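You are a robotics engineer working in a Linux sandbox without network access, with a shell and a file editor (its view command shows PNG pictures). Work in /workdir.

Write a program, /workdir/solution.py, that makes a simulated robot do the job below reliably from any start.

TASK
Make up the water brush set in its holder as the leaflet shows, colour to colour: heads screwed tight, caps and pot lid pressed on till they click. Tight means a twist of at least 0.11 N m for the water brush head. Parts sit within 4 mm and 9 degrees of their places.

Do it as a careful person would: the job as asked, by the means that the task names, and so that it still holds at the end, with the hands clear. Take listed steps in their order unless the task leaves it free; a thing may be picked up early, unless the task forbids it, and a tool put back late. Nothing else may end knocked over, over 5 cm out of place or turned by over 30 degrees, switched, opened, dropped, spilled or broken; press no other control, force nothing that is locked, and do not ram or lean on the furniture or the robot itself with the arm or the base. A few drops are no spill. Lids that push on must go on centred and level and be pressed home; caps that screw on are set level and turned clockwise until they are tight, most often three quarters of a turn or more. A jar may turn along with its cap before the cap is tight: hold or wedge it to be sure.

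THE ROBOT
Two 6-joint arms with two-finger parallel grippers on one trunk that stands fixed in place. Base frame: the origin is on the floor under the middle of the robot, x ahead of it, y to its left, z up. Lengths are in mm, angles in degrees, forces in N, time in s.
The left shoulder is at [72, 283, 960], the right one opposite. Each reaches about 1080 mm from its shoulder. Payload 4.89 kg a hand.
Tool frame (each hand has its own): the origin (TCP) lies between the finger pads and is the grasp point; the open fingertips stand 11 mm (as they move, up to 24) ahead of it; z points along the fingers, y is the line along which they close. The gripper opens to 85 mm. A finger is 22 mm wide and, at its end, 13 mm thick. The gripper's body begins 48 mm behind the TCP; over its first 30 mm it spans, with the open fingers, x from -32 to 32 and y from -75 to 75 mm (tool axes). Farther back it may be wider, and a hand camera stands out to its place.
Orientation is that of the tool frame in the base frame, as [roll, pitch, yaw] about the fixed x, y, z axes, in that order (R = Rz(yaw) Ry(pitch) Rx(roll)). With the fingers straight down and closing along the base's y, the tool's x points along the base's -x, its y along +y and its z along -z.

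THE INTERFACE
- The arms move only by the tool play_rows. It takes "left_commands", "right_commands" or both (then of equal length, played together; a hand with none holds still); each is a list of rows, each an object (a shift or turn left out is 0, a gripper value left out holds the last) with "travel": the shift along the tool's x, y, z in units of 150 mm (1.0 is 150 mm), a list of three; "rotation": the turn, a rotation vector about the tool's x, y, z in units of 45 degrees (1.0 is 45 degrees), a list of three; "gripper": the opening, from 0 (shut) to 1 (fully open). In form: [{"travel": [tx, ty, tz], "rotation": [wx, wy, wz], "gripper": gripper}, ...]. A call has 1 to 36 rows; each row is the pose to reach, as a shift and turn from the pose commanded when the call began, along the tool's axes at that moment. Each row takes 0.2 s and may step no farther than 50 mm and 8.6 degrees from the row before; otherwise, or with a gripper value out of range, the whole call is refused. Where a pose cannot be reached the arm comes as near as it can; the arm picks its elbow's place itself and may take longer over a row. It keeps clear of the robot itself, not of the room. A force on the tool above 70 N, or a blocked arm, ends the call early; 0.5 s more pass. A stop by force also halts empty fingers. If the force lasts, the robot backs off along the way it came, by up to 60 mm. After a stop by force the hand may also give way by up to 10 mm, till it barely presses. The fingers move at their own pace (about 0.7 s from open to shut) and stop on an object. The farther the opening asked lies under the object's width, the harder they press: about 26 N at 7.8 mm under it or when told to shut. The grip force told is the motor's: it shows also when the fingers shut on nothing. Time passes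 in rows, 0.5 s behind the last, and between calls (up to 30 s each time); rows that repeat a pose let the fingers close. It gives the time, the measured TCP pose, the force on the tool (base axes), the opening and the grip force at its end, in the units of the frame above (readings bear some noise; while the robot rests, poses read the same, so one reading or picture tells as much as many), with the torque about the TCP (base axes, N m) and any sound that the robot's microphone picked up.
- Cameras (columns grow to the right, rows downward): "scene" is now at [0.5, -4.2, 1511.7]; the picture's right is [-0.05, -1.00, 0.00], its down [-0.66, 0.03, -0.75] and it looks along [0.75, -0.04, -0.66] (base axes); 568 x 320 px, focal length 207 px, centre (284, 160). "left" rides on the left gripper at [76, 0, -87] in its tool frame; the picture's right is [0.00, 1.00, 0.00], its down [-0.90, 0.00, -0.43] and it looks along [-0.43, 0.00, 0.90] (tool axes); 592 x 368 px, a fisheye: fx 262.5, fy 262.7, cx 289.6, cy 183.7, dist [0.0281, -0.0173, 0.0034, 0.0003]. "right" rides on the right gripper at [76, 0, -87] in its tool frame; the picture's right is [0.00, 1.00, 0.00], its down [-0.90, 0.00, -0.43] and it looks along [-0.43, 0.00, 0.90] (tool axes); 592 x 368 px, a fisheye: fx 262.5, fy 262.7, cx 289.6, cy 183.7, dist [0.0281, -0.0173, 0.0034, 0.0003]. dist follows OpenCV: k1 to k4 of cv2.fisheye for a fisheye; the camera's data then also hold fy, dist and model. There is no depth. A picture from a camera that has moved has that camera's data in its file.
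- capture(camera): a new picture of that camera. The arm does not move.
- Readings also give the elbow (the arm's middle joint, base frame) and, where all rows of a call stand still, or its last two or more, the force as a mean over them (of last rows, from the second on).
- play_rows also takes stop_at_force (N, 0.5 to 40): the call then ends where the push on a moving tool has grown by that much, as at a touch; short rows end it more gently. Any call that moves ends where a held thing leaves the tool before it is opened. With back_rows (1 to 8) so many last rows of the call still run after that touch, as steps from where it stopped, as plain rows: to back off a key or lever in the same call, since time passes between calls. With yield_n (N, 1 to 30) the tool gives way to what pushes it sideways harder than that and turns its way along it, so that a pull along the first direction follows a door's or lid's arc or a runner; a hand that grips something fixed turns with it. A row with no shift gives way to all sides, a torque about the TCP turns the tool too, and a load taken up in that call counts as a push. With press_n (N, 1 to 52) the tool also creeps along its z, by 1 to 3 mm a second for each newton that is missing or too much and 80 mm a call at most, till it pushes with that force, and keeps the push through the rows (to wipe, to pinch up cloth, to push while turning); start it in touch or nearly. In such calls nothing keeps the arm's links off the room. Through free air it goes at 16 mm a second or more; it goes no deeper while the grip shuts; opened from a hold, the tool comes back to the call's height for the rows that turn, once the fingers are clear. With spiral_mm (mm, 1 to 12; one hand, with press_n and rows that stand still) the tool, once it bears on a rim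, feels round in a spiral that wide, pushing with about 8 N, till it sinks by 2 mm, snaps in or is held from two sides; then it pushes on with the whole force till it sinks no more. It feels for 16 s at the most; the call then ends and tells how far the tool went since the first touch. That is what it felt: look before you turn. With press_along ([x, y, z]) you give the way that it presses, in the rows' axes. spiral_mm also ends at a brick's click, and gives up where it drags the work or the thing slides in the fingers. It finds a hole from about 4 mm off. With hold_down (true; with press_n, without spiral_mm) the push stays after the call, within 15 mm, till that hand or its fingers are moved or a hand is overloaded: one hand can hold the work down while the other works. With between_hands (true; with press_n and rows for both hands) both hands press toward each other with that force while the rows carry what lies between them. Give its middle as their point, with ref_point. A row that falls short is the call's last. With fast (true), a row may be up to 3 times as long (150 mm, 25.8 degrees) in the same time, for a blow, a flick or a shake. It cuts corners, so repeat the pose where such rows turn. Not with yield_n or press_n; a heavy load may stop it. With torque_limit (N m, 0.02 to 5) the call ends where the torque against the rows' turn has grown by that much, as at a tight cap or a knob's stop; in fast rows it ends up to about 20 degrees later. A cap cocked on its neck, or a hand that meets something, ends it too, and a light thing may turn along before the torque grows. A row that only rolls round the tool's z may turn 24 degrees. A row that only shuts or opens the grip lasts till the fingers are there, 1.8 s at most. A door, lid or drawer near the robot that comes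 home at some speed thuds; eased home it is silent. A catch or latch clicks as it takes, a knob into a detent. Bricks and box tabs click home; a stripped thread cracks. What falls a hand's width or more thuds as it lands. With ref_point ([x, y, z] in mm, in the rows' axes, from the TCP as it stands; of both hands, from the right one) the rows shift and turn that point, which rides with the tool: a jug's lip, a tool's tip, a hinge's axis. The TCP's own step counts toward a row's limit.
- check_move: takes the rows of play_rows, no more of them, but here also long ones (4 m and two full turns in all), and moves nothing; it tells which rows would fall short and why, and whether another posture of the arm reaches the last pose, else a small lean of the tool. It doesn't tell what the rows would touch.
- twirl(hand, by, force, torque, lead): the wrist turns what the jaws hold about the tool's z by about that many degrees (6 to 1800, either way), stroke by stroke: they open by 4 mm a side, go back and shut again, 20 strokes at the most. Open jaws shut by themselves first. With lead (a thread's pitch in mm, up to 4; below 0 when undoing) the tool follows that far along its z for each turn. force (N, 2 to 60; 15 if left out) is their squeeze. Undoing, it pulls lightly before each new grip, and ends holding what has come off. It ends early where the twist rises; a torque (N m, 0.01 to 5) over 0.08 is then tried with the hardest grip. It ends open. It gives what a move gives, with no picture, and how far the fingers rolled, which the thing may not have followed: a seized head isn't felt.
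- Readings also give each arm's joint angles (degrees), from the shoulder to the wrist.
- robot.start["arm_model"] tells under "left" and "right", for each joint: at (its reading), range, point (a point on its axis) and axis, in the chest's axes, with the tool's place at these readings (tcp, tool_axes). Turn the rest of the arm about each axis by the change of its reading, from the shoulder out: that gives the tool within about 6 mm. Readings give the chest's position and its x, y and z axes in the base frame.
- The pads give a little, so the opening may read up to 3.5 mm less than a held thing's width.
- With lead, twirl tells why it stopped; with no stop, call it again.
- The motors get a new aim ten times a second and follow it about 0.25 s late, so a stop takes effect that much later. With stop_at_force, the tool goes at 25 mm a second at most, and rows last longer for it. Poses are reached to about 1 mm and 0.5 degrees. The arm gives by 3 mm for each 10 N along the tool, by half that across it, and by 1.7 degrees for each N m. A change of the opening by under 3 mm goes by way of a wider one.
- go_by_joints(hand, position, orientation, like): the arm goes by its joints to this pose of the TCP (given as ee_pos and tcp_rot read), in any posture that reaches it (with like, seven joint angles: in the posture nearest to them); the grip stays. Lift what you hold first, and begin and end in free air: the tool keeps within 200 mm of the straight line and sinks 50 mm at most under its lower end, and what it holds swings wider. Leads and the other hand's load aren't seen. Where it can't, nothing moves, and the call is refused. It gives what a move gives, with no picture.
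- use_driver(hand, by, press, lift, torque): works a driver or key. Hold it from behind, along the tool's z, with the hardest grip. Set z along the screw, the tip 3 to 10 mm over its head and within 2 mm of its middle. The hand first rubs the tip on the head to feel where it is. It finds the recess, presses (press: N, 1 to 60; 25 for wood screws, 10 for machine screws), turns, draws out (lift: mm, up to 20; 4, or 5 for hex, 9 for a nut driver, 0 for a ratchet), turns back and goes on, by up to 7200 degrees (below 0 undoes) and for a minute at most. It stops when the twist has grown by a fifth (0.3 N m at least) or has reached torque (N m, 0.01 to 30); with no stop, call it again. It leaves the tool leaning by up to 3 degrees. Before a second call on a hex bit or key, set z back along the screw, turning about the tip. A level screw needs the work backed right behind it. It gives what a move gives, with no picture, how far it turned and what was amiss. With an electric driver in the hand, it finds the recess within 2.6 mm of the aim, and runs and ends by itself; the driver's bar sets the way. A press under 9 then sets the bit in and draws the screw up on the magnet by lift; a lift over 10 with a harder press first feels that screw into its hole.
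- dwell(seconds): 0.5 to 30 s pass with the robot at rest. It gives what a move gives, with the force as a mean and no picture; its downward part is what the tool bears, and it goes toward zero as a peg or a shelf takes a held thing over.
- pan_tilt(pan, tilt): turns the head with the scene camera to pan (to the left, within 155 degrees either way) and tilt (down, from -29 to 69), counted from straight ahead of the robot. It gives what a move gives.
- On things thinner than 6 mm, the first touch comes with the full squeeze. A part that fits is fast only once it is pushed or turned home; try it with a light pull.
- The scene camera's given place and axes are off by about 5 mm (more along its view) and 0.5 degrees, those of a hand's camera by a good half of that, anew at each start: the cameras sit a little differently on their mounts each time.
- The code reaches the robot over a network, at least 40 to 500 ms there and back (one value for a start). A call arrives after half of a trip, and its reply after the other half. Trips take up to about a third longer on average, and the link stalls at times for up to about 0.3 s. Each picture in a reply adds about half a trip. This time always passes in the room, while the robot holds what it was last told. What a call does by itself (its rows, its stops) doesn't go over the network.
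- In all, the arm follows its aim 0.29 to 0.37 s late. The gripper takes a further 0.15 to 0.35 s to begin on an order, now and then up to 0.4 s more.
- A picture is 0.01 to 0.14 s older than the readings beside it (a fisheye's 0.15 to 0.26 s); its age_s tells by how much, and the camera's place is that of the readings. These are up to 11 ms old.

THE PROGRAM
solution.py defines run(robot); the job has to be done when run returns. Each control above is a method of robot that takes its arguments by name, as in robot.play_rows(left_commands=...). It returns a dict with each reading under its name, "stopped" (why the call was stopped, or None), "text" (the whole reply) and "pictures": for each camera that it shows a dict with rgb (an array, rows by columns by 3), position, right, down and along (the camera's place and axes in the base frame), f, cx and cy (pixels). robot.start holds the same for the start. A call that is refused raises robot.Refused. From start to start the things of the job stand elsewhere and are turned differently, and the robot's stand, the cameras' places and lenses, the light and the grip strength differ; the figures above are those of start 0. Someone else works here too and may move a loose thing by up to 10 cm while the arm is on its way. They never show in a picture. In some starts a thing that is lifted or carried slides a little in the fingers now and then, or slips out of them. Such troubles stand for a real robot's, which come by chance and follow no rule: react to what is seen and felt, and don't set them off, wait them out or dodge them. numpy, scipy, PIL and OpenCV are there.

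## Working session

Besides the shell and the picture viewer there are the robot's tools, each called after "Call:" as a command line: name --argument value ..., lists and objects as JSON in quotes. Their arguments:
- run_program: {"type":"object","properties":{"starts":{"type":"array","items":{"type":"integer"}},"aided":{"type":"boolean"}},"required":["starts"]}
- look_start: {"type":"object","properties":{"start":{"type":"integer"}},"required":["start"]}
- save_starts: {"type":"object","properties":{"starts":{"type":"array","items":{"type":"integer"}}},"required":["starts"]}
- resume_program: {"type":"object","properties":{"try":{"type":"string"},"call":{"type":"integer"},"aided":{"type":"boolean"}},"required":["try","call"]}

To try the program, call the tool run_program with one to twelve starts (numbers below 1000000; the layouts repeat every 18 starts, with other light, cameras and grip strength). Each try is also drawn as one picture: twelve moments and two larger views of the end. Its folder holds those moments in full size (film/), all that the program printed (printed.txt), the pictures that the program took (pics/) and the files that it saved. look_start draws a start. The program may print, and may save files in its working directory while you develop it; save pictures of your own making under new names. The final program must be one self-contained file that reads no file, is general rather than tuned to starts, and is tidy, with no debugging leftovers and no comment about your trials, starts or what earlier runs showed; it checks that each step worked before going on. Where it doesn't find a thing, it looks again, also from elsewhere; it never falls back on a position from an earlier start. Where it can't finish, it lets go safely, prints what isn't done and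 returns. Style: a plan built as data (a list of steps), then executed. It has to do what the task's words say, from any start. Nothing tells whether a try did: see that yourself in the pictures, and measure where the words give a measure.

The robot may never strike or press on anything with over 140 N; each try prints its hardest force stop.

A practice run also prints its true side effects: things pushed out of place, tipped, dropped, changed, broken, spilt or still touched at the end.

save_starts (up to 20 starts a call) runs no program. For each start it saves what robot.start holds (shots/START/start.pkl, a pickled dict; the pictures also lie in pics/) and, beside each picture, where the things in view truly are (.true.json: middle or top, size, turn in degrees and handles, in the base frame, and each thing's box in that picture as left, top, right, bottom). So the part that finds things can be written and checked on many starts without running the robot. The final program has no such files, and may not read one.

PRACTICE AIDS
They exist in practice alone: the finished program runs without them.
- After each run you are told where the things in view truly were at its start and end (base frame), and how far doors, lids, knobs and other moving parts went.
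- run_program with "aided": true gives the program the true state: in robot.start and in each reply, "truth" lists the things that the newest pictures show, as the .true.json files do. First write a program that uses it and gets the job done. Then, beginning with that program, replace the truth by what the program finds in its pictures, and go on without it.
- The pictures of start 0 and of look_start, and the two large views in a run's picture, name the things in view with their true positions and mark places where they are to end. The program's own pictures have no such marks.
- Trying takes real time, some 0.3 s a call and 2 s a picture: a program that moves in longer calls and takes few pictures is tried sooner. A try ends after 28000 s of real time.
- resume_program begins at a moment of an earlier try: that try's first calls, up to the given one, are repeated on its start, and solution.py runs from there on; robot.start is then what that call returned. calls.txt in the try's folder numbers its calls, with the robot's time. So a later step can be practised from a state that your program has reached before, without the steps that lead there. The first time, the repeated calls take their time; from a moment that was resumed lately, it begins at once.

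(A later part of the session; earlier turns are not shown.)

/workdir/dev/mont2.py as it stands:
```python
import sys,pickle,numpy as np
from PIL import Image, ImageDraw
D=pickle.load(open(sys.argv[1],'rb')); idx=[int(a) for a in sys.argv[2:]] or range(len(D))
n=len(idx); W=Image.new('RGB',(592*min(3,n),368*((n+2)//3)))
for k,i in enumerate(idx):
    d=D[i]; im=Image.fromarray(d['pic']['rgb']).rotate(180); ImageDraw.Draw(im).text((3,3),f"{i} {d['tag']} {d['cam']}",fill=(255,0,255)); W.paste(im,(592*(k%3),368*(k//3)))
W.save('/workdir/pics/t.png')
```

View /workdir/start0/pics/000_scene.png

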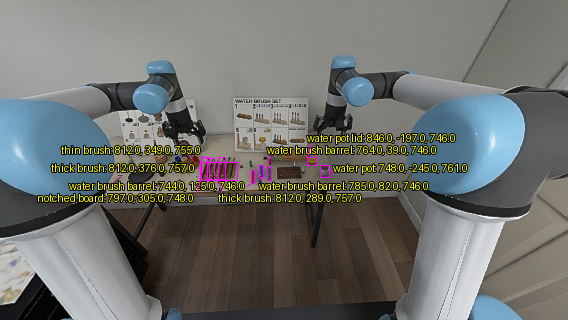

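```bash
cd /workdir && for r in 007 008 009 010 011 012 013; do echo "=== $r"; awk '/^def run/{p=1} p' runs/${r}_start0/solution.py; done | cut -c1-260; sed -n 1,200p dev/base1.py | cut -c1-220
```

```text
=== 007
def run(robot):
    b=B(robot); h='left'
    b.move('right',[600,-400,1000])
    c=A(785.3,82,765.7)
    b.move(h,c+A(0,0,60),att(4,0),g=30,fine=True); b.snap(h,'d0')
    b.move(h,c,att(4,0),step=15,fine=True); print(b.grip(h,0)); b.pr(h,'gripped')
    b.shift(h,A(0,0,60)); b.pr(h,'lifted'); b.snap(h,'d1','barrel')
    s=A(945,290,766)
    b.move(h,s+A(0,0,60),att(155,0),fine=True); b.snap(h,'d2','barrel')
    b.move(h,s,att(155,0),step=15,fine=True); b.pr(h,'down'); b.grip(h,30)
    b.shift(h,A(0,0,70)); b.snap(h,'d3'); print([t for t in b.truth if 'barrel' in t['name']])
    a=hd(155); base=A(945,290,746)-43*a
    R=att(-25,45,True); t=lean_tcp(base+66*a+A(0,0,-5),-25,45)
    print(ik(h,t,R))
    b.move(h,t+A(0,0,70),R); b.move(h,t-R[:,2]*30,R,fine=True); b.snap(h,'d4')
    b.move(h,t,R,step=10,fine=True); print(b.grip(h,0)); b.pr(h,'gripped')
    p,R=b.pose(h); lb=R.T@(base-p); print('local base',lb,R.T@a)
    b.shift(h,A(0,0,100)); b.snap(h,'d5','barrel'); p,R=b.pose(h); print('expect',p+R@lb+43*a)
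    R=att(0,45); sock=A(890.6,25,776)
    b.move(h,A(840,200,900),att(-10,45,True)); 
    b.move(h,A(840,150,900),R); b.pr(h)
    b.move(h,sock+A(0,0,8)-R@lb,R,fine=True); b.snap(h,'d6','barrel'); print('expect',sock+A(0,0,51))
    b.move('right',[820,-170,860],att(70,55)); b.snap('right','d7')
    b.shift(h,A(0,0,-50),step=2,stop_at_force=6); b.pr(h,'in'); b.snap(h,'d8','barrel');p,R=b.pose(h); print('expect',p+R@lb)
    b.grip(h,30); b.shift(h,-R[:,2]*40); b.snap(h,'d9','barrel'); b.snap('right','d10')
=== 008
def run(robot):
    b=B(robot); h='right'; b.last=robot.dwell(seconds=.5)
    b.shift('left',A(0,0,60)); b.move('left',[760,300,900],att(-60,40))
    c=A(796.3,-96,748); L=25
    R=att(0,L); t=lean_tcp(c+A(0,0,2.5),0,L,fwd=4)
    b.move(h,t+A(0,0,90),R,g=30); b.move(h,t+A(0,0,55),R,fine=True); b.snap(h,'e0','head')
    b.move(h,t,R,step=15,fine=True); print(b.grip(h,0)); b.pr(h,'gripped')
    p,R=b.pose(h); lb=R.T@(c-p); print(lb)
    b.shift(h,A(0,0,110),step=20); b.snap(h,'e1','head')
    R=att(30,L); n=A(891,25,834)
    b.move(h,n+A(0,0,20)-R@lb,R); print(ik(h,*b.pose(h)))
    b.move(h,n+A(0,0,3)-R@lb,R,fine=True); b.snap(h,'e2','head')
    b.move('left',[900,95,880],att(-90,55)); b.snap('left','e3')
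    b.shift(h,A(0,0,-12),step=1,stop_at_force=3); b.pr(h,'on'); p,R=b.pose(h); print('base',p+R@lb); b.snap(h,'e4','head'); b.snap('left','e5')
    b.grip(h,26); b.snap(h,'e6','head'); b.snap('left','e7')
=== 009
def run(robot):
    b=B(robot); h='right'; b.last=robot.dwell(seconds=.5)
    b.move('left',[760,300,900],att(-60,40))
    c=A(891,25,831); L=25
    def P(a,z=0): return lean_tcp(c+A(0,0,4+z),a,L,fwd=4),att(a,L)
    def arc(a0,a1,z0=0,z1=0,st=7.5):
        n=int(np.ceil(abs(a1-a0)/st)); return [P(a0+(a1-a0)*i/n,z0+(z1-z0)*i/n) for i in range(1,n+1)]
    def tq(n=4):
        o=[]
        for i in range(n):
            b.last=robot.dwell(seconds=.5); p,R=b.pose(h); F=A(*b.last[h+'_mean force']); M=A(*b.last[h+'_moment'])
            o.append([M[2]+np.cross((p-c)/1000,F)[2],*F])
        return np.round(np.mean(o,0),3)
    def hh():
        b.snap(h); print('   ',[(t['centre'],t['yaw'],t['tilt'],t['foot_top_z']) for t in b.truth if t['foot_top_z'][1]>820 and 'leaf' not in t['name']])
    cur=30
    for k in range(7):
        b.play(h,arc(cur,65)); b.play(h,[P(65)]*2); b.grip(h,0)
        b.pr(h,'grip')
        b.play(h,arc(65,-15,0,-.4,5),torque_limit=.15); b.pr(h,'turn %d'%k); print(tq()); hh()
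        p,R=b.pose(h); cur=np.degrees(np.arctan2(R[1,2],R[0,2])); st=b.last['stopped']
        b.grip(h,24); hh()
        if st: break
=== 010
def run(robot):
    b=B(robot); h='right'; b.last=robot.dwell(seconds=.5)

    c=A(891,25,828.5); L=25
    def P(a,z=0): return lean_tcp(c+A(0,0,4+z),a,L,fwd=4),att(a,L)
    def arc(a0,a1,z0=0,z1=0,st=7.5):
        n=int(np.ceil(abs(a1-a0)/st)); return [P(a0+(a1-a0)*i/n,z0+(z1-z0)*i/n) for i in range(1,n+1)]
    def tq(n=4):
        o=[]
        for i in range(n):
            b.last=robot.dwell(seconds=.5); p,R=b.pose(h); F=A(*b.last[h+'_mean force']); M=A(*b.last[h+'_moment'])
            o.append([M[2]+np.cross((p-c)/1000,F)[2],*F])
        return np.round(np.mean(o,0),3)
    def hh():
        b.snap(h); print('   ',[(t['centre'],t['yaw'],t['tilt'],t['foot_top_z']) for t in b.truth if t['foot_top_z'][1]>820 and 'leaf' not in t['name']])
    cur=-15
    for k in range(10):
        b.play(h,arc(cur,65)); b.play(h,[P(65)]*2); b.grip(h,0)
        b.pr(h,'grip')
        b.play(h,arc(65,-15,0,-.4,5),torque_limit=.15); b.pr(h,'turn %d'%k); print(tq(2)); hh()
        p,R=b.pose(h); cur=np.degrees(np.arctan2(R[1,2],R[0,2])); st=b.last['stopped']
        b.grip(h,24)
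        if st: break
=== 011
def run(robot):
    b=B(robot); h='right'; b.last=robot.dwell(seconds=.5)
    c=A(891,25,826.5); L=25
    def P(a,z=0): return lean_tcp(c+A(0,0,3+z),a,L,fwd=4),att(a,L)
    def tq(n=4):
        o=[]
        for i in range(n):
            b.last=robot.dwell(seconds=.5); p,R=b.pose(h); F=A(*b.last[h+'_mean force']); M=A(*b.last[h+'_moment'])
            o.append([M[2]+np.cross((p-c)/1000,F)[2],*F])
        return np.round(np.mean(o,0),3)
    def hh():
        b.snap(h); print('   ',[(t['centre'],t['yaw'],t['tilt'],t['foot_top_z']) for t in b.truth if t['foot_top_z'][1]>820 and 'leaf' not in t['name']])
    b.play(h,[P(60)]*2); b.play(h,[P(60)]*2); b.grip(h,0)
    for a in (54,50,46,42,36,30,23):
        b.play(h,[P(a)]*2); b.pr(h,'turn %d'%a); print(tq(3)); hh()
    b.grip(h,24); hh()
=== 012
def run(robot):
    b=B(robot); h='right'; b.last=robot.dwell(seconds=.5)
    b.shift(h,A(0,0,70)); b.move(h,[820,-170,900],att(70,55)); h='left'
    def hh(h,n=None,z=820):
        b.snap(h,n); print('   ',[(t['name'][-5:],t['centre'],t['yaw'],t['tilt'],t['foot_top_z']) for t in b.truth if t['foot_top_z'][1]>z and 'leaf' not in t['name'] and (z>800 or 'pot' in t['name'])])
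    c=A(703.3,83,740); L=25
    R=att(0,L); t=lean_tcp(c+A(0,0,14),0,L,fwd=6)
    b.move(h,t+A(0,0,90),R,g=30); b.move(h,t+A(0,0,55),R,fine=True); b.snap(h,'f0')
    b.move(h,t,R,step=15,fine=True); print(b.grip(h,0)); b.pr(h,'gripped')
    p,R=b.pose(h); lb=R.T@(c-p); print(lb)
    b.shift(h,A(0,0,145),step=25); hh(h,'f1')
    R=att(-25,L); n=A(891,25,877)
    b.move(h,n-R@lb,R,fine=True); hh(h,'f2')
    b.shift(h,A(0,0,-42),step=2,stop_at_force=3); b.pr(h,'on'); p,R=b.pose(h); print('base',p+R@lb); hh(h,'f3'); b.snap('right','f4')
    for i in range(8):
        b.play(h,[(b.pose(h)[0]+A(0,0,-1.2),b.pose(h)[1])]*3); b.pr(h,'push'); p,R=b.pose(h); print('base',p+R@lb)
        if b.last[h+'_wrist_force'][2]>27: break
    hh(h,'f5')
    b.grip(h,28); hh(h); b.shift(h,A(0,0,50)); b.snap('right','f6')
    b.move(h,[600,400,1000],DOWN); h='right'
    hh(h,None,700)
    b.move(h,[740,-220,880],att(0,15),g=60); hh(h,'f7',700)
    c=A(*[t for t in b.truth if t['name']=='water pot'][0]['centre'])+A(.4,0,-21); L=15
    R=att(0,L); t=lean_tcp(c+A(0,0,24),0,L,g=44,fwd=8)
    b.move(h,t+A(0,0,50),R,fine=True)
    b.move(h,t,R,step=15,fine=True); print(b.grip(h,0)); b.pr(h,'gripped')
    p,R=b.pose(h); lb=R.T@(c-p); print(lb)
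    b.shift(h,A(0,0,60),step=15); hh(h,'f8',700);b.pr(h,'lifted')
    R=att(0,L); n=A(888.5,-129.8,782)
    b.move(h,n+A(0,0,18)-R@lb,R,step=20); b.move(h,n-R@lb,R,fine=True); hh(h,'f9',700)
    b.shift(h,A(0,0,-40),step=2,stop_at_force=4); b.pr(h,'on'); p,R=b.pose(h); print('base',p+R@lb)
    b.grip(h,58); b.shift(h,A(0,0,70)); hh(h,'f10',700)
    c=A(*[t for t in b.truth if t['name']=='water pot lid'][0]['centre']); c[2]=740; L=10
    R=att(90,0)
    print(c)
=== 013
def run(robot):
    b=B(robot); h='right'; b.last=robot.dwell(seconds=.5)
    def hh(h,n=None,z=820):
        b.snap(h,n); print('   ',[(t['name'][-5:],t['centre'],t['yaw'],t['tilt'],t['foot_top_z']) for t in b.truth if 'pot' in t['name']])
    c=A(846.3,-197,740); L=12
    R=att(45,L); t=lean_tcp(c+A(0,0,1.2),45,L,g=51,fwd=9)
    b.move(h,t+A(0,0,90),R,g=64); b.move(h,t+A(0,0,55),R,fine=True); b.snap(h,'g0')
    b.move(h,t+A(0,0,1),R,step=15,fine=True); print(b.grip(h,0)); b.pr(h,'gripped')
    p,R=b.pose(h); lb=R.T@(c-p); print(lb)
    b.shift(h,A(0,0,80),step=20); hh(h,'g1')
    R=att(0,L); n=A(890,-129.3,810)
    b.move(h,n-R@lb,R,fine=True); hh(h,'g2')
    b.shift(h,A(0,0,-20),step=2,stop_at_force=3); b.pr(h,'on'); p,R=b.pose(h); print('base',p+R@lb); hh(h,'g3')
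    for i in range(10):
        b.play(h,[(b.pose(h)[0]+A(0,0,-1.5),b.pose(h)[1])]*2); b.pr(h,'push'); p,R=b.pose(h); print('base',p+R@lb)
        if b.last[h+'_wrist_force'][2]>27 or b.last.get('heard'): break
    hh(h,'g4')
    b.grip(h,64); hh(h); b.shift(h,A(0,0,30)); b.grip(h,0)
    b.move(h,lean_tcp(A(890,-129.3,816),0,L,g=0),R,fine=True)
    b.shift(h,A(0,0,-20),step=2,stop_at_force=3); b.pr(h,'on')
    for i in range(7):
        b.play(h,[(b.pose(h)[0]+A(0,0,-2),b.pose(h)[1])]*2); b.pr(h,'push')
        if b.last[h+'_wrist_force'][2]>45 or b.last.get('heard'): break
    b.shift(h,A(0,0,50),g=60); hh(h,'g5')
import numpy as np, pickle, time, json
from scipy.spatial.transform import Rotation as Rot
from PIL import Image
A=lambda *v: np.array(v,float)
UP=A(0,0,1)
def Rof(rpy): return Rot.from_euler('xyz',rpy,degrees=True).as_matrix()
DOWN=np.diag([-1.,1,-1])
def rot(v): return Rot.from_rotvec(v,degrees=True).as_matrix()
def Rz(a): return rot([0,0,a])
def Ry(a): return rot([0,a,0])
def Rx(a): return rot([a,0,0])
def att(heading,lean,flip=False): return Rz(heading)@Ry(-lean)@DOWN@Rz(180 if flip else 0)
def ik(h,p,R):
    side=1 if h=='right' else -1
    w=p-242*R[:,2]-A(60,-420*side,960)
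    th=np.arctan2(w[1],w[0])-np.arcsin(134*side/np.hypot(w[0],w[1]))
    n=A(-np.sin(th),np.cos(th),0); r=A(np.cos(th),np.sin(th),0)
    u=np.cross(R[:,2],n);u/=np.linalg.norm(u)
    w1=w-100*u; d=np.hypot(w1@r,w1[2])
    el=np.degrees(np.arccos(np.clip((d*d-425**2-392**2)/(2*425*392),-1,1)))
    roll=np.degrees(np.arctan2(np.cross(-u,R[:,0])@R[:,2],-u@R[:,0]))
    return np.degrees(th),d,el,roll
def split(R):
    ax=np.cross(-UP,R[:,2]); s=np.linalg.norm(ax); v=ax/max(s,1e-9)*np.degrees(np.arctan2(s,-R[2,2]))
    Q=rot(v).T@R@DOWN
    return v,np.degrees(np.arctan2(Q[1,0],Q[0,0]))
class B:
    def __init__(s,robot):
        s.r=robot; s.last=robot.start
    def pose(s,h): return np.array(s.last[h+'_ee_pos'],float),Rof(s.last[h+'_tcp_rot'])
    def play(s,h,poses,g=None,**kw):
        while poses:
            p0,R0=s.pose(h); rows=[]
            for p,R in poses[:36]:
                row={'travel':list(R0.T@(p-p0)/150),'rotation':list(Rot.from_matrix(R0.T@R).as_rotvec(degrees=True)/45)}
                if g is not None: row['gripper']=g/85
                rows.append(row)
            poses=poses[36:]
            s.last=s.r.play_rows(**{h+'_commands':rows},**kw)
        return s.last
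    def move(s,h,p,R=None,g=None,step=35,fine=False,**kw):
        p0,R0=s.pose(h); p=np.array(p,float)
        if R is None: R=R0
        v0,a0=split(R0); v1,a1=split(R)
        i0,i1=ik(h,p0,R0),ik(h,p,R)
        want=-(i1[3]-i0[3])+(i1[0]-i0[0])
        a1+=360*round((want-(a1-a0))/360)
        n=int(max(1,np.ceil(np.linalg.norm(p-p0)/step),np.ceil((np.linalg.norm(v1-v0)+abs(a1-a0))/7.5)))
        s.play(h,[(p0+(p-p0)*t,rot(v0+(v1-v0)*t)@Rz(a0+(a1-a0)*t)@DOWN) for t in np.arange(1,n+1)/n]+([(p,R)]*2 if fine else []),g,**kw)
        if fine: s.play(h,[(p,R)]*2)
        return s.last
    def shift(s,h,d,**kw):
        return s.move(h,s.pose(h)[0]+d,**kw)
    def grip(s,h,g):
        s.last=s.r.play_rows(**{h+'_commands':[{'gripper':g/85}]*2}); return s.last[h+'_finger_gap']
    def pr(s,h,t=''):
        L=s.last; ex={k:v for k,v in L.items() if not k.startswith(('left_','right_','chest','head pan','text','truth','pictures','time','stopped','right joints','left joints'))}
        print(t,'t',L['time'],*[L.get(h+k) for k in('_ee_pos','_tcp_rot','_wrist_force','_moment','_finger_gap','_gripper_force')],L['stopped'],ex or '')
    def snap(s,cam,name=None,show=None):
        o=s.r.capture(camera=cam)
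        p=o['pictures'][cam]
        if name:
            Image.fromarray(p['rgb']).save(name+'.png')
            pickle.dump({'cam':cam,'pic':p,'last':{k:v for k,v in s.last.items() if k!='pictures'},'truth':o.get('truth')},open(name+'.pkl','wb'))
        s.truth=o.get('truth')
        if show:
            for t in s.truth:
                if show in t['name'] and t['foot_top_z'][1]>753: print('   ',name,{k:v for k,v in t.items() if k not in('box','size')})
        return p
def tip(g): return -33+np.sqrt(57.15**2-(g/2-6)**2)
def hd(a): return A(np.cos(np.radians(a)),np.sin(np.radians(a)),0)
def lean_tcp(pt,heading,lean,g=16,fwd=0):
    """TCP so that the pad's lowest corner is at pt - fwd along heading"""
    R=att(heading,lean); return np.array(pt,float)-fwd*hd(heading)-R@A(11,0,tip(g)) 
```

```bash
cd /workdir && python dev/mont2.py runs/014_start9/data.pkl 0 1 3 5 7 10
```

```text
(no output)
```

View /workdir/pics/t.png

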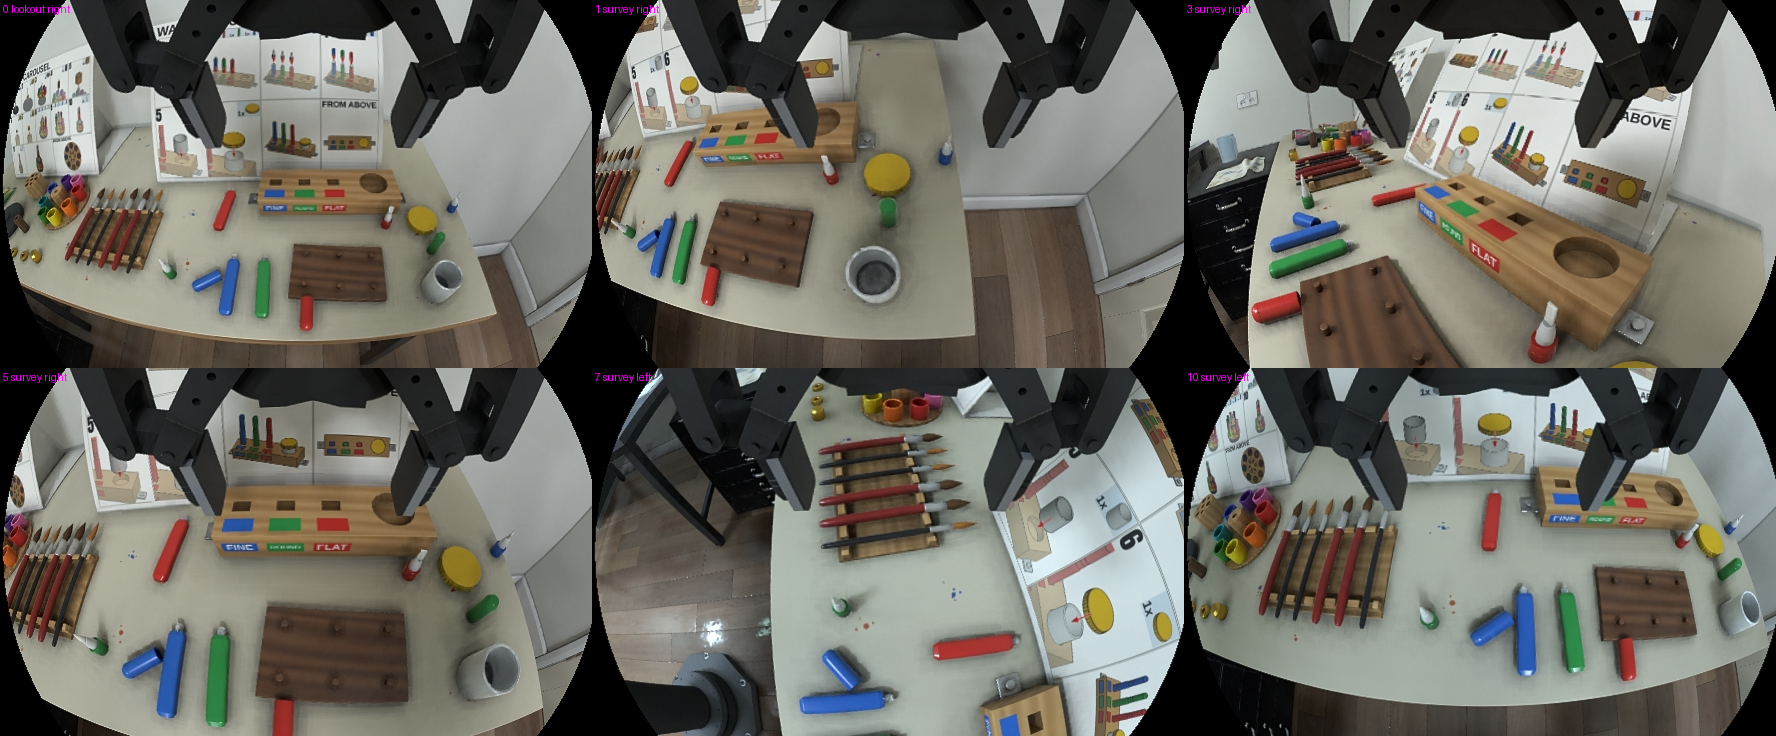

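```bash
cd /workdir && for r in 007 008 009 010 011 012 013; do echo "=== $r"; cut -c1-230 runs/${r}_start0/printed.txt | head -42; done
```

```text
=== 007
17.1
gripped t 11.0 [785.5, 82.4, 765.9] [-180.0, -0.2, -176.0] [-0.5, -0.1, -0.4] [0.02, 0.05, 0.0] 17.1 26.2 None 
lifted t 12.1 [785.4, 82.6, 826.7] [-180.0, -0.2, -176.0] [0.1, -0.3, 0.1] [-0.02, -0.02, -0.02] 17.1 26.2 None 
    d1 {'name': 'water brush barrel', 'centre': [784.0, 83.0, 807.0], 'yaw': -86.0, 'tilt': 90, 'foot_top_z': [801.0, 813.0]}
    d2 {'name': 'water brush barrel', 'centre': [946.0, 290.0, 806.0], 'yaw': 65.0, 'tilt': 90, 'foot_top_z': [800.0, 812.0]}
down t 22.3 [945.2, 290.0, 765.9] [-180.0, -0.2, -25.0] [0.5, -0.3, 0.8] [0.0, -0.04, 0.0] 16.8 26.1 None 
[{'name': 'water brush barrel', 'centre': [946.0, 290.0, 746.0], 'size': [17.0, 12.0, 86.0], 'yaw': 65.0, 'tilt': 90, 'foot_top_z': [740.0, 752.0]}, {'name': 'water brush barrel', 'centre': [764.0, 39.0, 746.0], 'size': [17.0, 12.
(np.float64(7.406847063039457), np.float64(618.9535414137555), np.float64(81.57573015036165), np.float64(-155.8264930452215))
17.0
gripped t 34.8 [915.4, 304.1, 766.0] [179.4, -44.8, -24.4] [-0.1, -0.3, 0.4] [0.02, -0.02, -0.01] 17.0 25.8 None 
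local base [39.67762908  0.3552137  67.59507068] [-0.70953183 -0.00309284 -0.7046666 ]
    d5 {'name': 'water brush barrel', 'centre': [946.0, 292.0, 845.0], 'yaw': 65.0, 'tilt': 90, 'foot_top_z': [839.0, 851.0]}
expect [944.9 292.4 844.3]
 t 43.6 [842.3, 148.5, 901.7] [-179.5, 45.5, -178.7] [-0.3, -0.2, -0.1] [-0.02, -0.02, 0.02] 17.0 26.6 None 
    d6 {'name': 'water brush barrel', 'centre': [891.0, 25.0, 826.0], 'yaw': -90.0, 'tilt': 1, 'foot_top_z': [783.0, 869.0]}
expect [890.6  25.  827. ]
in t 56.2 [871.4, 24.0, 824.9] [179.6, 45.3, 179.8] [0.3, 0.9, 0.2] [-0.03, -0.05, 0.01] 17.0 26.1 stopped in row 21 (left hand): the force on the tool changed by as much as was asked; the commanded pose now lies on the row's line
    d8 {'name': 'water brush barrel', 'centre': [891.0, 24.0, 791.0], 'yaw': -90.0, 'tilt': 1, 'foot_top_z': [748.0, 834.0]}
expect [891.5373375   24.75681601 749.15405044]
    d9 {'name': 'water brush barrel', 'centre': [891.0, 25.0, 791.0], 'yaw': -90.0, 'tilt': 0, 'foot_top_z': [748.0, 834.0]}
=== 008
    e0 {'name': 'water brush head', 'centre': [796.0, -96.0, 771.0], 'yaw': -117.0, 'tilt': 0, 'foot_top_z': [748.0, 795.0]}
    e0 {'name': 'water brush head', 'centre': [761.0, -139.0, 763.0], 'yaw': -145.0, 'tilt': 0, 'foot_top_z': [740.0, 787.0]}
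    e0 {'name': 'water brush head', 'centre': [821.0, 189.0, 762.0], 'yaw': 118.0, 'tilt': 0, 'foot_top_z': [740.0, 785.0]}
15.1
gripped t 76.5 [792.1, -96.9, 777.1] [-180.0, 24.8, -179.6] [0.3, -0.3, -0.6] [0.0, 0.0, 0.0] 15.1 25.9 None 
[ 8.38777941  0.87065677 28.18061591]
    e1 {'name': 'water brush head', 'centre': [796.0, -97.0, 883.0], 'yaw': -116.0, 'tilt': 1, 'foot_top_z': [859.0, 907.0]}
    e1 {'name': 'water brush head', 'centre': [761.0, -139.0, 763.0], 'yaw': -145.0, 'tilt': 0, 'foot_top_z': [740.0, 787.0]}
    e1 {'name': 'water brush head', 'centre': [821.0, 189.0, 762.0], 'yaw': 118.0, 'tilt': 0, 'foot_top_z': [740.0, 785.0]}
(np.float64(18.74769835138235), np.float64(741.133895819536), np.float64(49.817119250247735), np.float64(-10.20357082381882))
    e2 {'name': 'water brush head', 'centre': [891.0, 24.0, 861.0], 'yaw': -87.0, 'tilt': 0, 'foot_top_z': [838.0, 885.0]}
    e2 {'name': 'water brush head', 'centre': [761.0, -139.0, 763.0], 'yaw': -145.0, 'tilt': 0, 'foot_top_z': [740.0, 787.0]}
    e2 {'name': 'water brush head', 'centre': [821.0, 189.0, 762.0], 'yaw': 118.0, 'tilt': 0, 'foot_top_z': [740.0, 785.0]}
on t 88.9 [887.4, 22.0, 862.9] [-179.8, 24.5, -150.0] [-0.8, -0.3, 1.0] [-0.02, 0.03, 0.03] 15.1 25.6 stopped in row 8 (right hand): the force on the tool changed by as much as was asked; the commanded pose now lies on the row's l
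base [890.52554461  24.69628934 833.7757662 ]
    e4 {'name': 'water brush head', 'centre': [891.0, 24.0, 857.0], 'yaw': -87.0, 'tilt': 0, 'foot_top_z': [834.0, 881.0]}
    e4 {'name': 'water brush head', 'centre': [761.0, -139.0, 763.0], 'yaw': -145.0, 'tilt': 0, 'foot_top_z': [740.0, 787.0]}
    e4 {'name': 'water brush head', 'centre': [821.0, 189.0, 762.0], 'yaw': 118.0, 'tilt': 0, 'foot_top_z': [740.0, 785.0]}
    e6 {'name': 'water brush head', 'centre': [891.0, 25.0, 854.0], 'yaw': -83.0, 'tilt': 0, 'foot_top_z': [831.0, 878.0]}
    e6 {'name': 'water brush head', 'centre': [761.0, -139.0, 763.0], 'yaw': -145.0, 'tilt': 0, 'foot_top_z': [740.0, 787.0]}
    e6 {'name': 'water brush head', 'centre': [821.0, 189.0, 762.0], 'yaw': 118.0, 'tilt': 0, 'foot_top_z': [740.0, 785.0]}
=== 009
grip t 100.1 [889.3, 21.3, 861.5] [-180.0, 25.1, -115.0] [-0.1, -0.3, -0.1] [0.0, 0.01, 0.01] 15.5 25.8 None 
turn 0 t 104.0 [886.7, 26.2, 861.2] [-179.8, 25.0, 165.0] [0.3, 1.3, 3.3] [0.13, -0.02, -0.01] 15.5 25.8 None 
[0.025 0.65  1.082 3.25 ]
    [([891.0, 25.0, 791.0], -96.0, 1, [748.0, 834.0]), ([890.0, 25.0, 854.0], 178.0, 1, [830.0, 877.0])]
    [([891.0, 25.0, 791.0], -95.0, 0, [748.0, 834.0]), ([891.0, 25.0, 854.0], 180.0, 0, [830.0, 877.0])]
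grip t 115.9 [890.2, 20.9, 861.2] [179.7, 24.5, -115.0] [1.1, -0.2, 0.4] [0.02, 0.01, -0.04] 15.7 26.0 None 
turn 1 t 119.8 [886.8, 26.3, 861.0] [-179.8, 25.0, 164.9] [-0.1, -0.3, 0.5] [-0.04, 0.0, 0.03] 15.7 26.0 None 
[ 0.032  0.095 -0.53  -0.007]
    [([891.0, 25.0, 791.0], -96.0, 0, [748.0, 834.0]), ([891.0, 25.0, 854.0], 100.0, 0, [830.0, 878.0])]
    [([891.0, 25.0, 791.0], -95.0, 0, [748.0, 834.0]), ([891.0, 25.0, 854.0], 101.0, 0, [830.0, 877.0])]
grip t 131.4 [889.6, 21.4, 861.5] [179.7, 24.9, -115.5] [-0.1, 0.4, -0.6] [0.04, 0.0, 0.02] 15.4 25.7 None 
turn 2 t 135.3 [886.6, 25.8, 861.3] [179.8, 25.2, 164.9] [-0.5, -0.2, 1.0] [-0.05, -0.02, 0.02] 15.4 25.8 None 
[ 0.028  0.292 -0.098  0.018]
    [([891.0, 25.0, 791.0], -96.0, 0, [748.0, 834.0]), ([891.0, 25.0, 853.0], 21.0, 0, [830.0, 877.0])]
    [([891.0, 25.0, 791.0], -95.0, 0, [748.0, 834.0]), ([891.0, 25.0, 853.0], 22.0, 0, [830.0, 877.0])]
grip t 146.9 [889.8, 20.9, 860.3] [179.7, 24.8, -115.4] [0.8, -0.7, -0.7] [0.0, -0.01, 0.02] 15.7 26.2 None 
turn 3 t 150.8 [887.0, 26.6, 861.3] [-179.9, 25.1, 165.3] [0.5, -0.7, 0.3] [-0.07, 0.02, 0.05] 15.7 25.5 None 
[ 0.023  0.132 -0.732  0.108]
    [([891.0, 25.0, 792.0], -96.0, 0, [749.0, 835.0]), ([891.0, 25.0, 854.0], -56.0, 0, [831.0, 878.0])]
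    [([891.0, 25.0, 791.0], -95.0, 0, [748.0, 834.0]), ([891.0, 25.0, 853.0], -55.0, 0, [830.0, 877.0])]
grip t 162.8 [890.1, 21.3, 861.7] [179.9, 25.0, -115.1] [0.4, -0.3, 0.4] [-0.01, -0.02, -0.01] 15.2 26.4 None 
turn 4 t 166.7 [886.7, 26.1, 861.2] [179.9, 25.0, 165.0] [1.0, -0.8, 0.2] [-0.06, -0.04, -0.01] 15.2 25.8 None 
[ 0.011  0.238 -0.325  0.468]
    [([891.0, 25.0, 791.0], -96.0, 0, [748.0, 834.0]), ([890.0, 25.0, 853.0], -134.0, 0, [829.0, 876.0])]
    [([891.0, 25.0, 791.0], -95.0, 0, [748.0, 834.0]), ([891.0, 25.0, 853.0], -133.0, 0, [829.0, 876.0])]
grip t 178.4 [888.6, 21.6, 860.8] [-179.9, 24.7, -114.8] [-0.1, 0.6, -0.3] [0.01, 0.0, -0.05] 15.6 26.1 None 
turn 5 t 182.3 [887.3, 25.3, 861.9] [179.8, 24.7, 164.7] [-0.4, 1.6, 0.0] [0.08, -0.01, 0.03] 15.6 25.8 None 
[-0.005 -0.155  0.617  0.1  ]
    [([891.0, 25.0, 793.0], -96.0, 0, [749.0, 836.0]), ([892.0, 24.0, 854.0], 147.0, 0, [830.0, 877.0])]
    [([891.0, 25.0, 791.0], -95.0, 0, [748.0, 834.0]), ([891.0, 25.0, 852.0], 149.0, 0, [829.0, 876.0])]
grip t 194.0 [889.0, 21.3, 860.6] [179.9, 25.0, -115.4] [-0.3, -0.2, -0.3] [0.03, 0.0, -0.03] 15.6 25.4 None 
turn 6 t 197.9 [887.0, 26.1, 861.3] [-179.9, 25.2, 165.3] [-0.4, -0.1, -0.3] [0.0, -0.01, 0.02] 15.6 25.9 None 
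[ 0.02  -0.108  0.003  0.148]
    [([891.0, 25.0, 792.0], -96.0, 0, [749.0, 835.0]), ([891.0, 25.0, 853.0], 70.0, 0, [829.0, 877.0])]
    [([891.0, 25.0, 791.0], -95.0, 0, [748.0, 834.0]), ([891.0, 25.0, 852.0], 71.0, 0, [829.0, 876.0])]
=== 010
grip t 210.2 [889.0, 20.6, 858.2] [-179.9, 25.0, -115.0] [0.2, -0.9, -0.2] [0.01, 0.03, -0.02] 15.5 25.4 None 
turn 0 t 214.0 [886.8, 26.1, 859.8] [-180.0, 24.6, 165.1] [-0.3, 0.1, 0.2] [-0.01, 0.0, -0.02] 15.5 25.7 None 
[ 0.01   0.125  0.03  -0.03 ]
    [([891.0, 25.0, 793.0], -96.0, 0, [750.0, 836.0]), ([891.0, 25.0, 854.0], -12.0, 0, [830.0, 877.0])]
grip t 223.3 [889.4, 21.0, 859.2] [179.9, 24.8, -115.1] [0.1, 0.2, -0.7] [0.04, 0.03, 0.01] 15.7 25.9 None 
turn 1 t 227.2 [886.9, 25.7, 859.0] [179.6, 25.0, 164.7] [0.2, -1.2, 0.7] [0.0, -0.03, 0.0] 15.7 26.1 None 
[ 0.011 -0.095 -0.22   0.18 ]
    [([891.0, 25.0, 791.0], -96.0, 0, [748.0, 834.0]), ([891.0, 25.0, 851.0], -90.0, 0, [828.0, 875.0])]
grip t 236.3 [889.6, 20.5, 858.0] [179.5, 25.1, -115.2] [-0.7, -0.2, -0.4] [-0.01, 0.03, 0.01] 15.4 25.9 None 
turn 2 t 240.2 [886.5, 26.0, 858.4] [180.0, 25.0, 164.9] [0.2, -0.7, 0.7] [-0.04, 0.02, -0.01] 15.4 25.8 None 
[ 0.006 -0.065 -0.185 -0.07 ]
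    [([891.0, 25.0, 792.0], -96.0, 0, [749.0, 835.0]), ([891.0, 25.0, 852.0], -168.0, 0, [828.0, 875.0])]
grip t 249.7 [889.8, 21.7, 858.3] [179.6, 25.1, -115.6] [-0.7, -0.7, 0.4] [0.01, 0.01, 0.0] 15.6 25.5 None 
turn 3 t 253.6 [886.2, 25.9, 858.9] [179.8, 25.2, 165.3] [2.2, -0.5, -0.1] [-0.01, -0.08, 0.04] 15.6 25.2 None 
[ 0.02   0.94  -0.215  0.035]
    [([890.0, 25.0, 792.0], -95.0, 1, [749.0, 835.0]), ([889.0, 25.0, 852.0], 114.0, 1, [828.0, 875.0])]
grip t 262.9 [890.2, 21.9, 858.5] [-180.0, 24.9, -114.8] [0.5, 0.3, 0.1] [0.01, 0.01, 0.01] 15.6 25.8 None 
turn 4 t 266.8 [886.8, 25.1, 859.4] [179.6, 25.0, 164.5] [-0.5, -1.4, 0.1] [-0.06, 0.03, -0.01] 15.6 25.8 None 
[ 0.016  0.15  -0.195  0.02 ]
    [([891.0, 25.0, 792.0], -95.0, 1, [749.0, 835.0]), ([890.0, 25.0, 851.0], 36.0, 1, [828.0, 875.0])]
grip t 276.1 [890.0, 21.5, 858.7] [-179.7, 25.2, -114.6] [0.2, 0.6, 0.6] [-0.01, 0.03, 0.01] 15.4 25.4 None 
turn 5 t 280.0 [886.8, 25.9, 859.2] [179.9, 24.7, 164.8] [-0.3, 0.1, -0.3] [-0.02, -0.01, -0.01] 15.4 25.9 None 
[-0.03   0.075 -0.13  -0.115]
    [([891.0, 25.0, 792.0], -96.0, 0, [749.0, 835.0]), ([890.0, 25.0, 851.0], -43.0, 1, [827.0, 874.0])]
grip t 289.3 [889.3, 21.7, 858.8] [-179.8, 24.9, -114.9] [-0.3, 0.2, 0.1] [0.02, 0.02, -0.01] 15.7 25.8 None 
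turn 6 t 294.4 [886.3, 25.4, 858.9] [-180.0, 24.7, 167.4] [-0.6, -0.5, 1.1] [-0.04, -0.01, 0.09] 15.1 25.7 stopped in row 16 (right hand): the torque grew by the amount asked; the commanded pose is now the measured one 
[ 0.136 -0.315 -0.17  -0.075]
    [([891.0, 25.0, 791.0], -100.0, 0, [748.0, 834.0]), ([891.0, 24.0, 850.0], -112.0, 0, [826.0, 874.0])]
grip t 303.7 [889.7, 22.3, 859.0] [-180.0, 25.0, -115.2] [-0.2, 0.9, 0.1] [-0.04, 0.01, -0.01] 15.2 26.4 None 
turn 7 t 305.0 [888.5, 20.7, 859.0] [179.7, 25.2, -124.8] [0.4, -0.3, 0.6] [0.03, -0.01, 0.02] 15.8 26.2 stopped in row 4 (right hand): the torque grew by the amount asked; the commanded pose is now the measured one 
[ 0.029 -0.01   0.375  0.1  ]
    [([891.0, 25.0, 791.0], -97.0, 1, [748.0, 834.0]), ([890.0, 24.0, 850.0], -109.0, 1, [826.0, 874.0])]
grip t 312.5 [890.4, 19.9, 858.9] [179.9, 25.3, -114.9] [0.4, -0.2, 0.4] [0.01, 0.01, 0.01] 15.3 26.1 None 
turn 8 t 313.9 [887.7, 22.3, 859.2] [-179.7, 25.0, -125.7] [1.0, -1.5, -0.4] [-0.02, -0.02, 0.03] 15.4 25.8 stopped in row 4 (right hand): the torque grew by the amount asked; the commanded pose is now the measured one 
[ 0.066  0.31  -0.175  0.26 ]
    [([891.0, 25.0, 791.0], -98.0, 1, [748.0, 834.0]), ([890.0, 26.0, 850.0], -110.0, 1, [826.0, 873.0])]
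grip t 321.4 [888.7, 20.6, 859.0] [179.8, 25.2, -114.7] [-0.8, 0.9, 0.2] [0.0, 0.04, 0.01] 15.1 25.6 None 
turn 9 t 322.6 [889.0, 21.0, 859.2] [179.7, 25.1, -123.3] [0.0, 0.0, -0.4] [0.07, 0.06, 0.05] 15.6 26.1 stopped in row 4 (right hand): the torque grew by the amount asked; the commanded pose is now the measured one 
[ 0.027 -0.635  0.41   0.28 ]
    [([891.0, 25.0, 791.0], -97.0, 0, [748.0, 834.0]), ([891.0, 25.0, 850.0], -109.0, 0, [826.0, 873.0])]
=== 011
turn 54 t 332.9 [888.7, 21.4, 856.0] [179.9, 25.0, -125.9] [-0.3, 1.0, -0.1] [0.05, 0.02, 0.05] 15.7 25.7 None 
[0.088 0.087 0.847 0.163]
    [([891.0, 25.0, 792.0], -99.0, 1, [749.0, 835.0]), ([891.0, 24.0, 851.0], -111.0, 0, [827.0, 875.0])]
turn 50 t 338.3 [888.4, 22.1, 856.4] [179.9, 25.0, -130.1] [-0.3, -1.2, 1.8] [-0.05, -0.03, 0.05] 15.7 25.8 None 
[ 0.09  -0.027 -0.163  1.017]
    [([891.0, 25.0, 791.0], -99.0, 0, [748.0, 834.0]), ([891.0, 25.0, 850.0], -111.0, 0, [826.0, 874.0])]
turn 46 t 342.8 [888.1, 21.8, 855.5] [179.8, 25.0, -133.7] [0.2, -0.4, -2.1] [-0.01, 0.02, 0.11] 15.7 25.7 None 
[ 0.129 -0.383 -0.043 -1.02 ]
    [([891.0, 25.0, 792.0], -100.0, 0, [749.0, 835.0]), ([891.0, 25.0, 851.0], -112.0, 0, [827.0, 874.0])]
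turn 42 t 347.4 [887.9, 22.3, 856.3] [-179.7, 24.9, -138.0] [-0.1, -0.3, 0.0] [-0.02, 0.02, 0.21] 15.7 25.3 None 
[ 0.173 -0.643 -0.283  0.043]
    [([891.0, 25.0, 792.0], -101.0, 0, [749.0, 835.0]), ([891.0, 25.0, 851.0], -114.0, 0, [827.0, 874.0])]
turn 36 t 351.9 [888.0, 22.7, 856.3] [179.8, 25.2, -144.1] [0.6, -0.4, 0.2] [-0.02, -0.04, 0.17] 15.3 25.9 None 
[0.184 0.113 0.    0.007]
    [([891.0, 25.0, 792.0], -102.0, 0, [749.0, 835.0]), ([891.0, 25.0, 851.0], -114.0, 0, [827.0, 874.0])]
turn 30 t 356.4 [887.7, 22.4, 856.3] [180.0, 25.0, -150.0] [-0.1, -0.3, -0.5] [-0.01, 0.0, 0.24] 15.6 26.3 None 
[ 0.186 -0.057  0.127  0.09 ]
    [([891.0, 25.0, 792.0], -101.0, 0, [749.0, 835.0]), ([891.0, 24.0, 851.0], -114.0, 0, [827.0, 874.0])]
turn 23 t 360.9 [886.5, 23.1, 856.3] [-179.9, 25.1, -157.0] [1.4, 0.6, 1.4] [-0.04, -0.02, 0.15] 15.6 25.2 None 
[0.134 0.75  0.093 1.423]
    [([891.0, 25.0, 791.0], -101.0, 0, [748.0, 834.0]), ([891.0, 25.0, 850.0], -113.0, 0, [826.0, 873.0])]
    [([891.0, 25.0, 791.0], -96.0, 0, [748.0, 834.0]), ([891.0, 25.0, 850.0], -107.0, 0, [826.0, 873.0])]
=== 012
15.4
gripped t 380.1 [697.4, 82.6, 781.1] [180.0, 25.2, -179.7] [1.1, 0.1, -0.7] [0.03, -0.02, -0.01] 15.4 25.8 None 
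[12.1592274   0.36910233 39.70134699]
    [('arrel', [891.0, 25.0, 791.0], -95.0, 0, [748.0, 834.0]), (' head', [891.0, 25.0, 850.0], -107.0, 0, [826.0, 873.0]), ('h cap', [703.0, 82.0, 904.0], -149.0, 0, [883.0, 925.0])]
    [('arrel', [891.0, 25.0, 791.0], -95.0, 0, [748.0, 834.0]), (' head', [891.0, 25.0, 850.0], -107.0, 0, [826.0, 873.0]), ('h cap', [891.0, 25.0, 898.0], -174.0, 1, [877.0, 919.0])]
on t 390.4 [886.9, 26.3, 884.9] [179.7, 24.9, 154.9] [-1.0, 0.5, 1.1] [-0.02, 0.01, 0.0] 15.4 25.2 stopped in row 19 (left hand): the force on the tool changed by as much as was asked; the commanded pose now lies on the row's line
base [892.2935362   24.4106208  843.77190725]
    [('arrel', [891.0, 25.0, 791.0], -94.0, 1, [748.0, 834.0]), (' head', [892.0, 25.0, 850.0], -106.0, 1, [826.0, 873.0]), ('h cap', [892.0, 24.0, 864.0], -174.0, 1, [844.0, 885.0])]
push t 392.4 [886.8, 26.3, 884.7] [179.7, 24.9, 155.0] [0.1, -0.4, 2.2] [-0.04, 0.02, 0.03] 15.4 25.6 None 
base [892.19682557  24.42003717 843.57190725]
push t 393.7 [886.6, 26.4, 884.6] [179.7, 25.0, 154.9] [-0.3, -0.3, 3.5] [-0.03, -0.01, 0.02] 15.4 25.8 None 
base [892.05853192  24.48017458 843.48189329]
push t 395.0 [886.5, 26.4, 884.5] [179.7, 25.0, 154.9] [-0.4, 0.1, 5.2] [-0.05, -0.01, 0.02] 15.4 25.0 None 
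base [891.95853192  24.48017458 843.38189329]
push t 396.3 [886.4, 26.3, 884.1] [179.6, 25.1, 154.9] [-0.3, 0.7, 7.6] [-0.02, -0.04, 0.02] 15.4 25.8 None 
base [891.95249307  24.41267174 842.99297125]
push t 397.6 [886.3, 26.2, 884.0] [179.6, 25.2, 154.9] [0.4, 0.1, 8.4] [-0.04, -0.04, 0.0] 15.4 25.6 None 
base [891.9174553   24.28224121 842.90320697]
push t 398.9 [886.3, 26.2, 883.3] [179.7, 25.1, 154.9] [-1.0, -0.3, 9.6] [-0.03, -0.01, 0.02] 15.4 25.7 None {'heard': 'snap'}
base [891.82351176  24.2497358  842.19200458]
push t 400.2 [886.7, 26.0, 883.2] [179.7, 25.1, 154.9] [-1.3, -0.3, 11.7] [-0.02, 0.08, 0.02] 15.4 25.1 None 
base [892.22351176  24.0497358  842.09200458]
push t 401.4 [886.5, 26.0, 883.2] [179.6, 25.2, 154.9] [-1.0, 0.6, 13.6] [-0.02, 0.05, 0.02] 15.4 25.9 None 
base [892.1174553   24.08224121 842.10320697]
    [('arrel', [891.0, 24.0, 791.0], -94.0, 1, [748.0, 834.0]), (' head', [892.0, 24.0, 849.0], -106.0, 1, [826.0, 873.0]), ('h cap', [892.0, 24.0, 863.0], -174.0, 1, [842.0, 883.0])]
    [('arrel', [891.0, 25.0, 791.0], -94.0, 0, [748.0, 834.0]), (' head', [891.0, 25.0, 850.0], -106.0, 0, [826.0, 873.0]), ('h cap', [891.0, 25.0, 863.0], -174.0, 0, [843.0, 884.0])]
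    [('r pot', [748.0, -245.0, 761.0], 0.0, 0, [740.0, 782.0]), ('t lid', [846.0, -197.0, 746.0], -129.0, 0, [740.0, 751.0])]
    [('r pot', [748.0, -245.0, 761.0], 0.0, 0, [740.0, 782.0]), ('t lid', [846.0, -197.0, 746.0], -129.0, 0, [740.0, 751.0])]
42.8
gripped t 421.5 [745.5, -244.0, 788.5] [179.6, 15.1, 179.9] [0.3, 0.1, 0.7] [0.01, 0.01, 0.0] 42.8 26.3 None 
[ 9.83291724 -1.32709049 47.57323375]
    [('r pot', [747.0, -245.0, 821.0], 0.0, 0, [799.0, 842.0]), ('t lid', [846.0, -197.0, 746.0], -129.0, 0, [740.0, 751.0])]
lifted t 422.9 [744.5, -245.2, 847.7] [179.6, 15.0, 179.9] [-0.5, 0.2, -0.2] [-0.03, 0.01, -0.02] 42.8 25.1 None 
    [('r pot', [889.0, -129.0, 803.0], 0.0, 0, [782.0, 824.0]), ('t lid', [846.0, -197.0, 746.0], -129.0, 0, [740.0, 751.0])]
on t 431.7 [886.8, -128.7, 810.5] [-179.7, 15.1, -179.4] [-0.3, -0.5, 1.1] [0.0, 0.0, -0.02] 42.8 25.7 stopped in row 12 (right hand): the force on the tool changed by as much as was asked; the commanded pose now lies on the row's
base [ 889.71399576 -130.24573405  762.01516387]
    [('r pot', [890.0, -129.0, 783.0], 0.0, 0, [762.0, 804.0]), ('t lid', [846.0, -197.0, 746.0], -129.0, 0, [740.0, 751.0])]
[ 846. -197.  740.]
=== 013
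50.6
gripped t 445.7 [844.6, -198.4, 764.7] [-179.8, 11.8, -135.2] [-0.5, 0.1, 0.7] [0.01, 0.01, 0.01] 50.6 25.7 None 
[ 2.90463304 -0.11851558 24.62699862]
    [('r pot', [890.0, -129.0, 783.0], 0.0, 0, [762.0, 804.0]), ('t lid', [846.0, -196.0, 826.0], -129.0, 0, [820.0, 832.0])]
    [('r pot', [890.0, -129.0, 783.0], 0.0, 0, [762.0, 804.0]), ('t lid', [891.0, -130.0, 815.0], -174.0, 0, [809.0, 821.0])]
on t 453.4 [888.8, -130.4, 828.6] [179.9, 11.6, 179.7] [-0.1, 0.0, -0.1] [0.04, 0.0, -0.02] 50.6 25.6 stopped in row 6 (right hand): the force on the tool changed by as much as was asked; the commanded pose now lies on the row's l
base [ 890.90624873 -130.48656263  803.89177823]
    [('r pot', [890.0, -129.0, 783.0], 0.0, 0, [762.0, 804.0]), ('t lid', [891.0, -130.0, 809.0], -174.0, 1, [803.0, 816.0])]
push t 454.7 [888.5, -131.0, 828.4] [179.8, 11.6, 179.7] [-0.1, 0.6, 2.1] [0.05, -0.08, -0.01] 50.6 25.7 None 
base [ 890.60649276 -131.04358071  803.69168583]
push t 455.8 [888.5, -131.1, 828.2] [179.7, 11.6, 179.7] [0.1, 0.6, 4.7] [0.11, 0.04, -0.02] 50.6 26.0 None 
base [ 890.60672169 -131.10059861  803.49166692]
push t 456.9 [888.8, -131.0, 828.1] [179.7, 11.7, 179.7] [-0.9, -0.4, 6.2] [0.09, 0.06, 0.0] 50.6 26.0 None 
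base [ 890.94984205 -131.00082439  803.39538143]
push t 458.0 [888.7, -130.7, 827.9] [179.5, 11.9, 179.6] [0.7, 0.0, 10.6] [0.19, -0.01, -0.01] 50.6 25.3 None 
base [ 890.93661905 -130.61921514  803.20321865]
push t 459.1 [888.7, -130.5, 827.6] [179.5, 11.9, 179.6] [0.5, 0.5, 11.7] [0.17, 0.01, 0.01] 50.6 26.4 None 
base [ 890.93661905 -130.41921514  802.90321865]
push t 460.2 [888.3, -131.3, 822.0] [179.9, 11.7, 179.7] [0.0, 0.0, 5.5] [-0.05, -0.04, 0.01] 50.6 25.2 None 
base [ 890.4493689  -131.38678841  797.2954927 ]
push t 461.3 [888.5, -130.8, 821.0] [-179.9, 11.8, 179.7] [-0.9, 0.1, 6.0] [-0.09, -0.05, -0.02] 50.6 25.4 None 
base [ 890.6919478  -130.97297693  796.29968737]
push t 462.4 [888.5, -130.5, 820.4] [180.0, 11.8, 179.7] [-1.2, -0.1, 7.7] [-0.01, -0.06, 0.02] 50.6 25.8 None 
base [ 890.69222282 -130.62999576  795.69944818]
push t 463.5 [887.9, -130.9, 819.7] [-179.8, 11.8, 179.7] [-3.0, -1.4, 8.8] [-0.09, -0.04, -0.02] 50.6 25.8 None {'heard': 'snap'}
base [ 890.09165744 -131.11595753  795.        ]
    [('r pot', [890.0, -131.0, 783.0], 0.0, 1, [761.0, 804.0]), ('t lid', [890.0, -131.0, 802.0], -174.0, 1, [795.0, 808.0])]
    [('r pot', [890.0, -131.0, 783.0], 1.0, 0, [762.0, 804.0]), ('t lid', [890.0, -131.0, 802.0], -174.0, 0, [796.0, 807.0])]
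on t 473.8 [895.9, -129.2, 833.0] [-179.9, 11.8, 179.7] [-0.1, -0.5, 1.0] [0.01, 0.01, 0.0] 0.2 15.5 stopped in row 7 (right hand): the force on the tool changed by as much as was asked; the commanded pose now lies on the row's li
push t 474.9 [895.9, -129.1, 832.9] [-179.9, 11.8, 179.7] [-0.7, -0.1, 3.7] [0.0, 0.0, -0.01] 0.2 16.0 None 
push t 476.0 [896.0, -129.0, 832.7] [-179.9, 11.9, 179.7] [-0.5, -0.1, 6.7] [0.03, 0.03, -0.02] 0.2 15.9 None 
push t 477.1 [895.7, -129.3, 832.5] [-180.0, 12.0, 179.7] [1.5, 2.2, 9.8] [0.03, 0.06, 0.0] 0.2 16.1 None 
push t 478.2 [896.0, -128.9, 832.2] [-180.0, 12.0, 179.7] [-0.6, -0.3, 13.7] [-0.03, 0.11, 0.0] 0.2 16.4 None 
push t 479.3 [895.9, -128.7, 832.1] [-180.0, 12.1, 179.7] [0.0, -1.1, 16.2] [0.01, 0.14, 0.0] 0.2 16.4 None 
push t 480.4 [895.9, -128.9, 832.0] [179.9, 12.2, 179.7] [-0.6, 0.4, 18.6] [-0.02, 0.08, 0.01] 0.2 15.9 None 
push t 481.4 [896.1, -128.7, 831.9] [180.0, 12.2, 179.7] [-1.1, -0.8, 22.1] [-0.03, 0.16, -0.03] 0.2 16.3 None 
    [('r pot', [888.0, -131.0, 783.0], 1.0, 0, [762.0, 804.0]), ('t lid', [888.0, -131.0, 802.0], -174.0, 0, [796.0, 807.0])]
```

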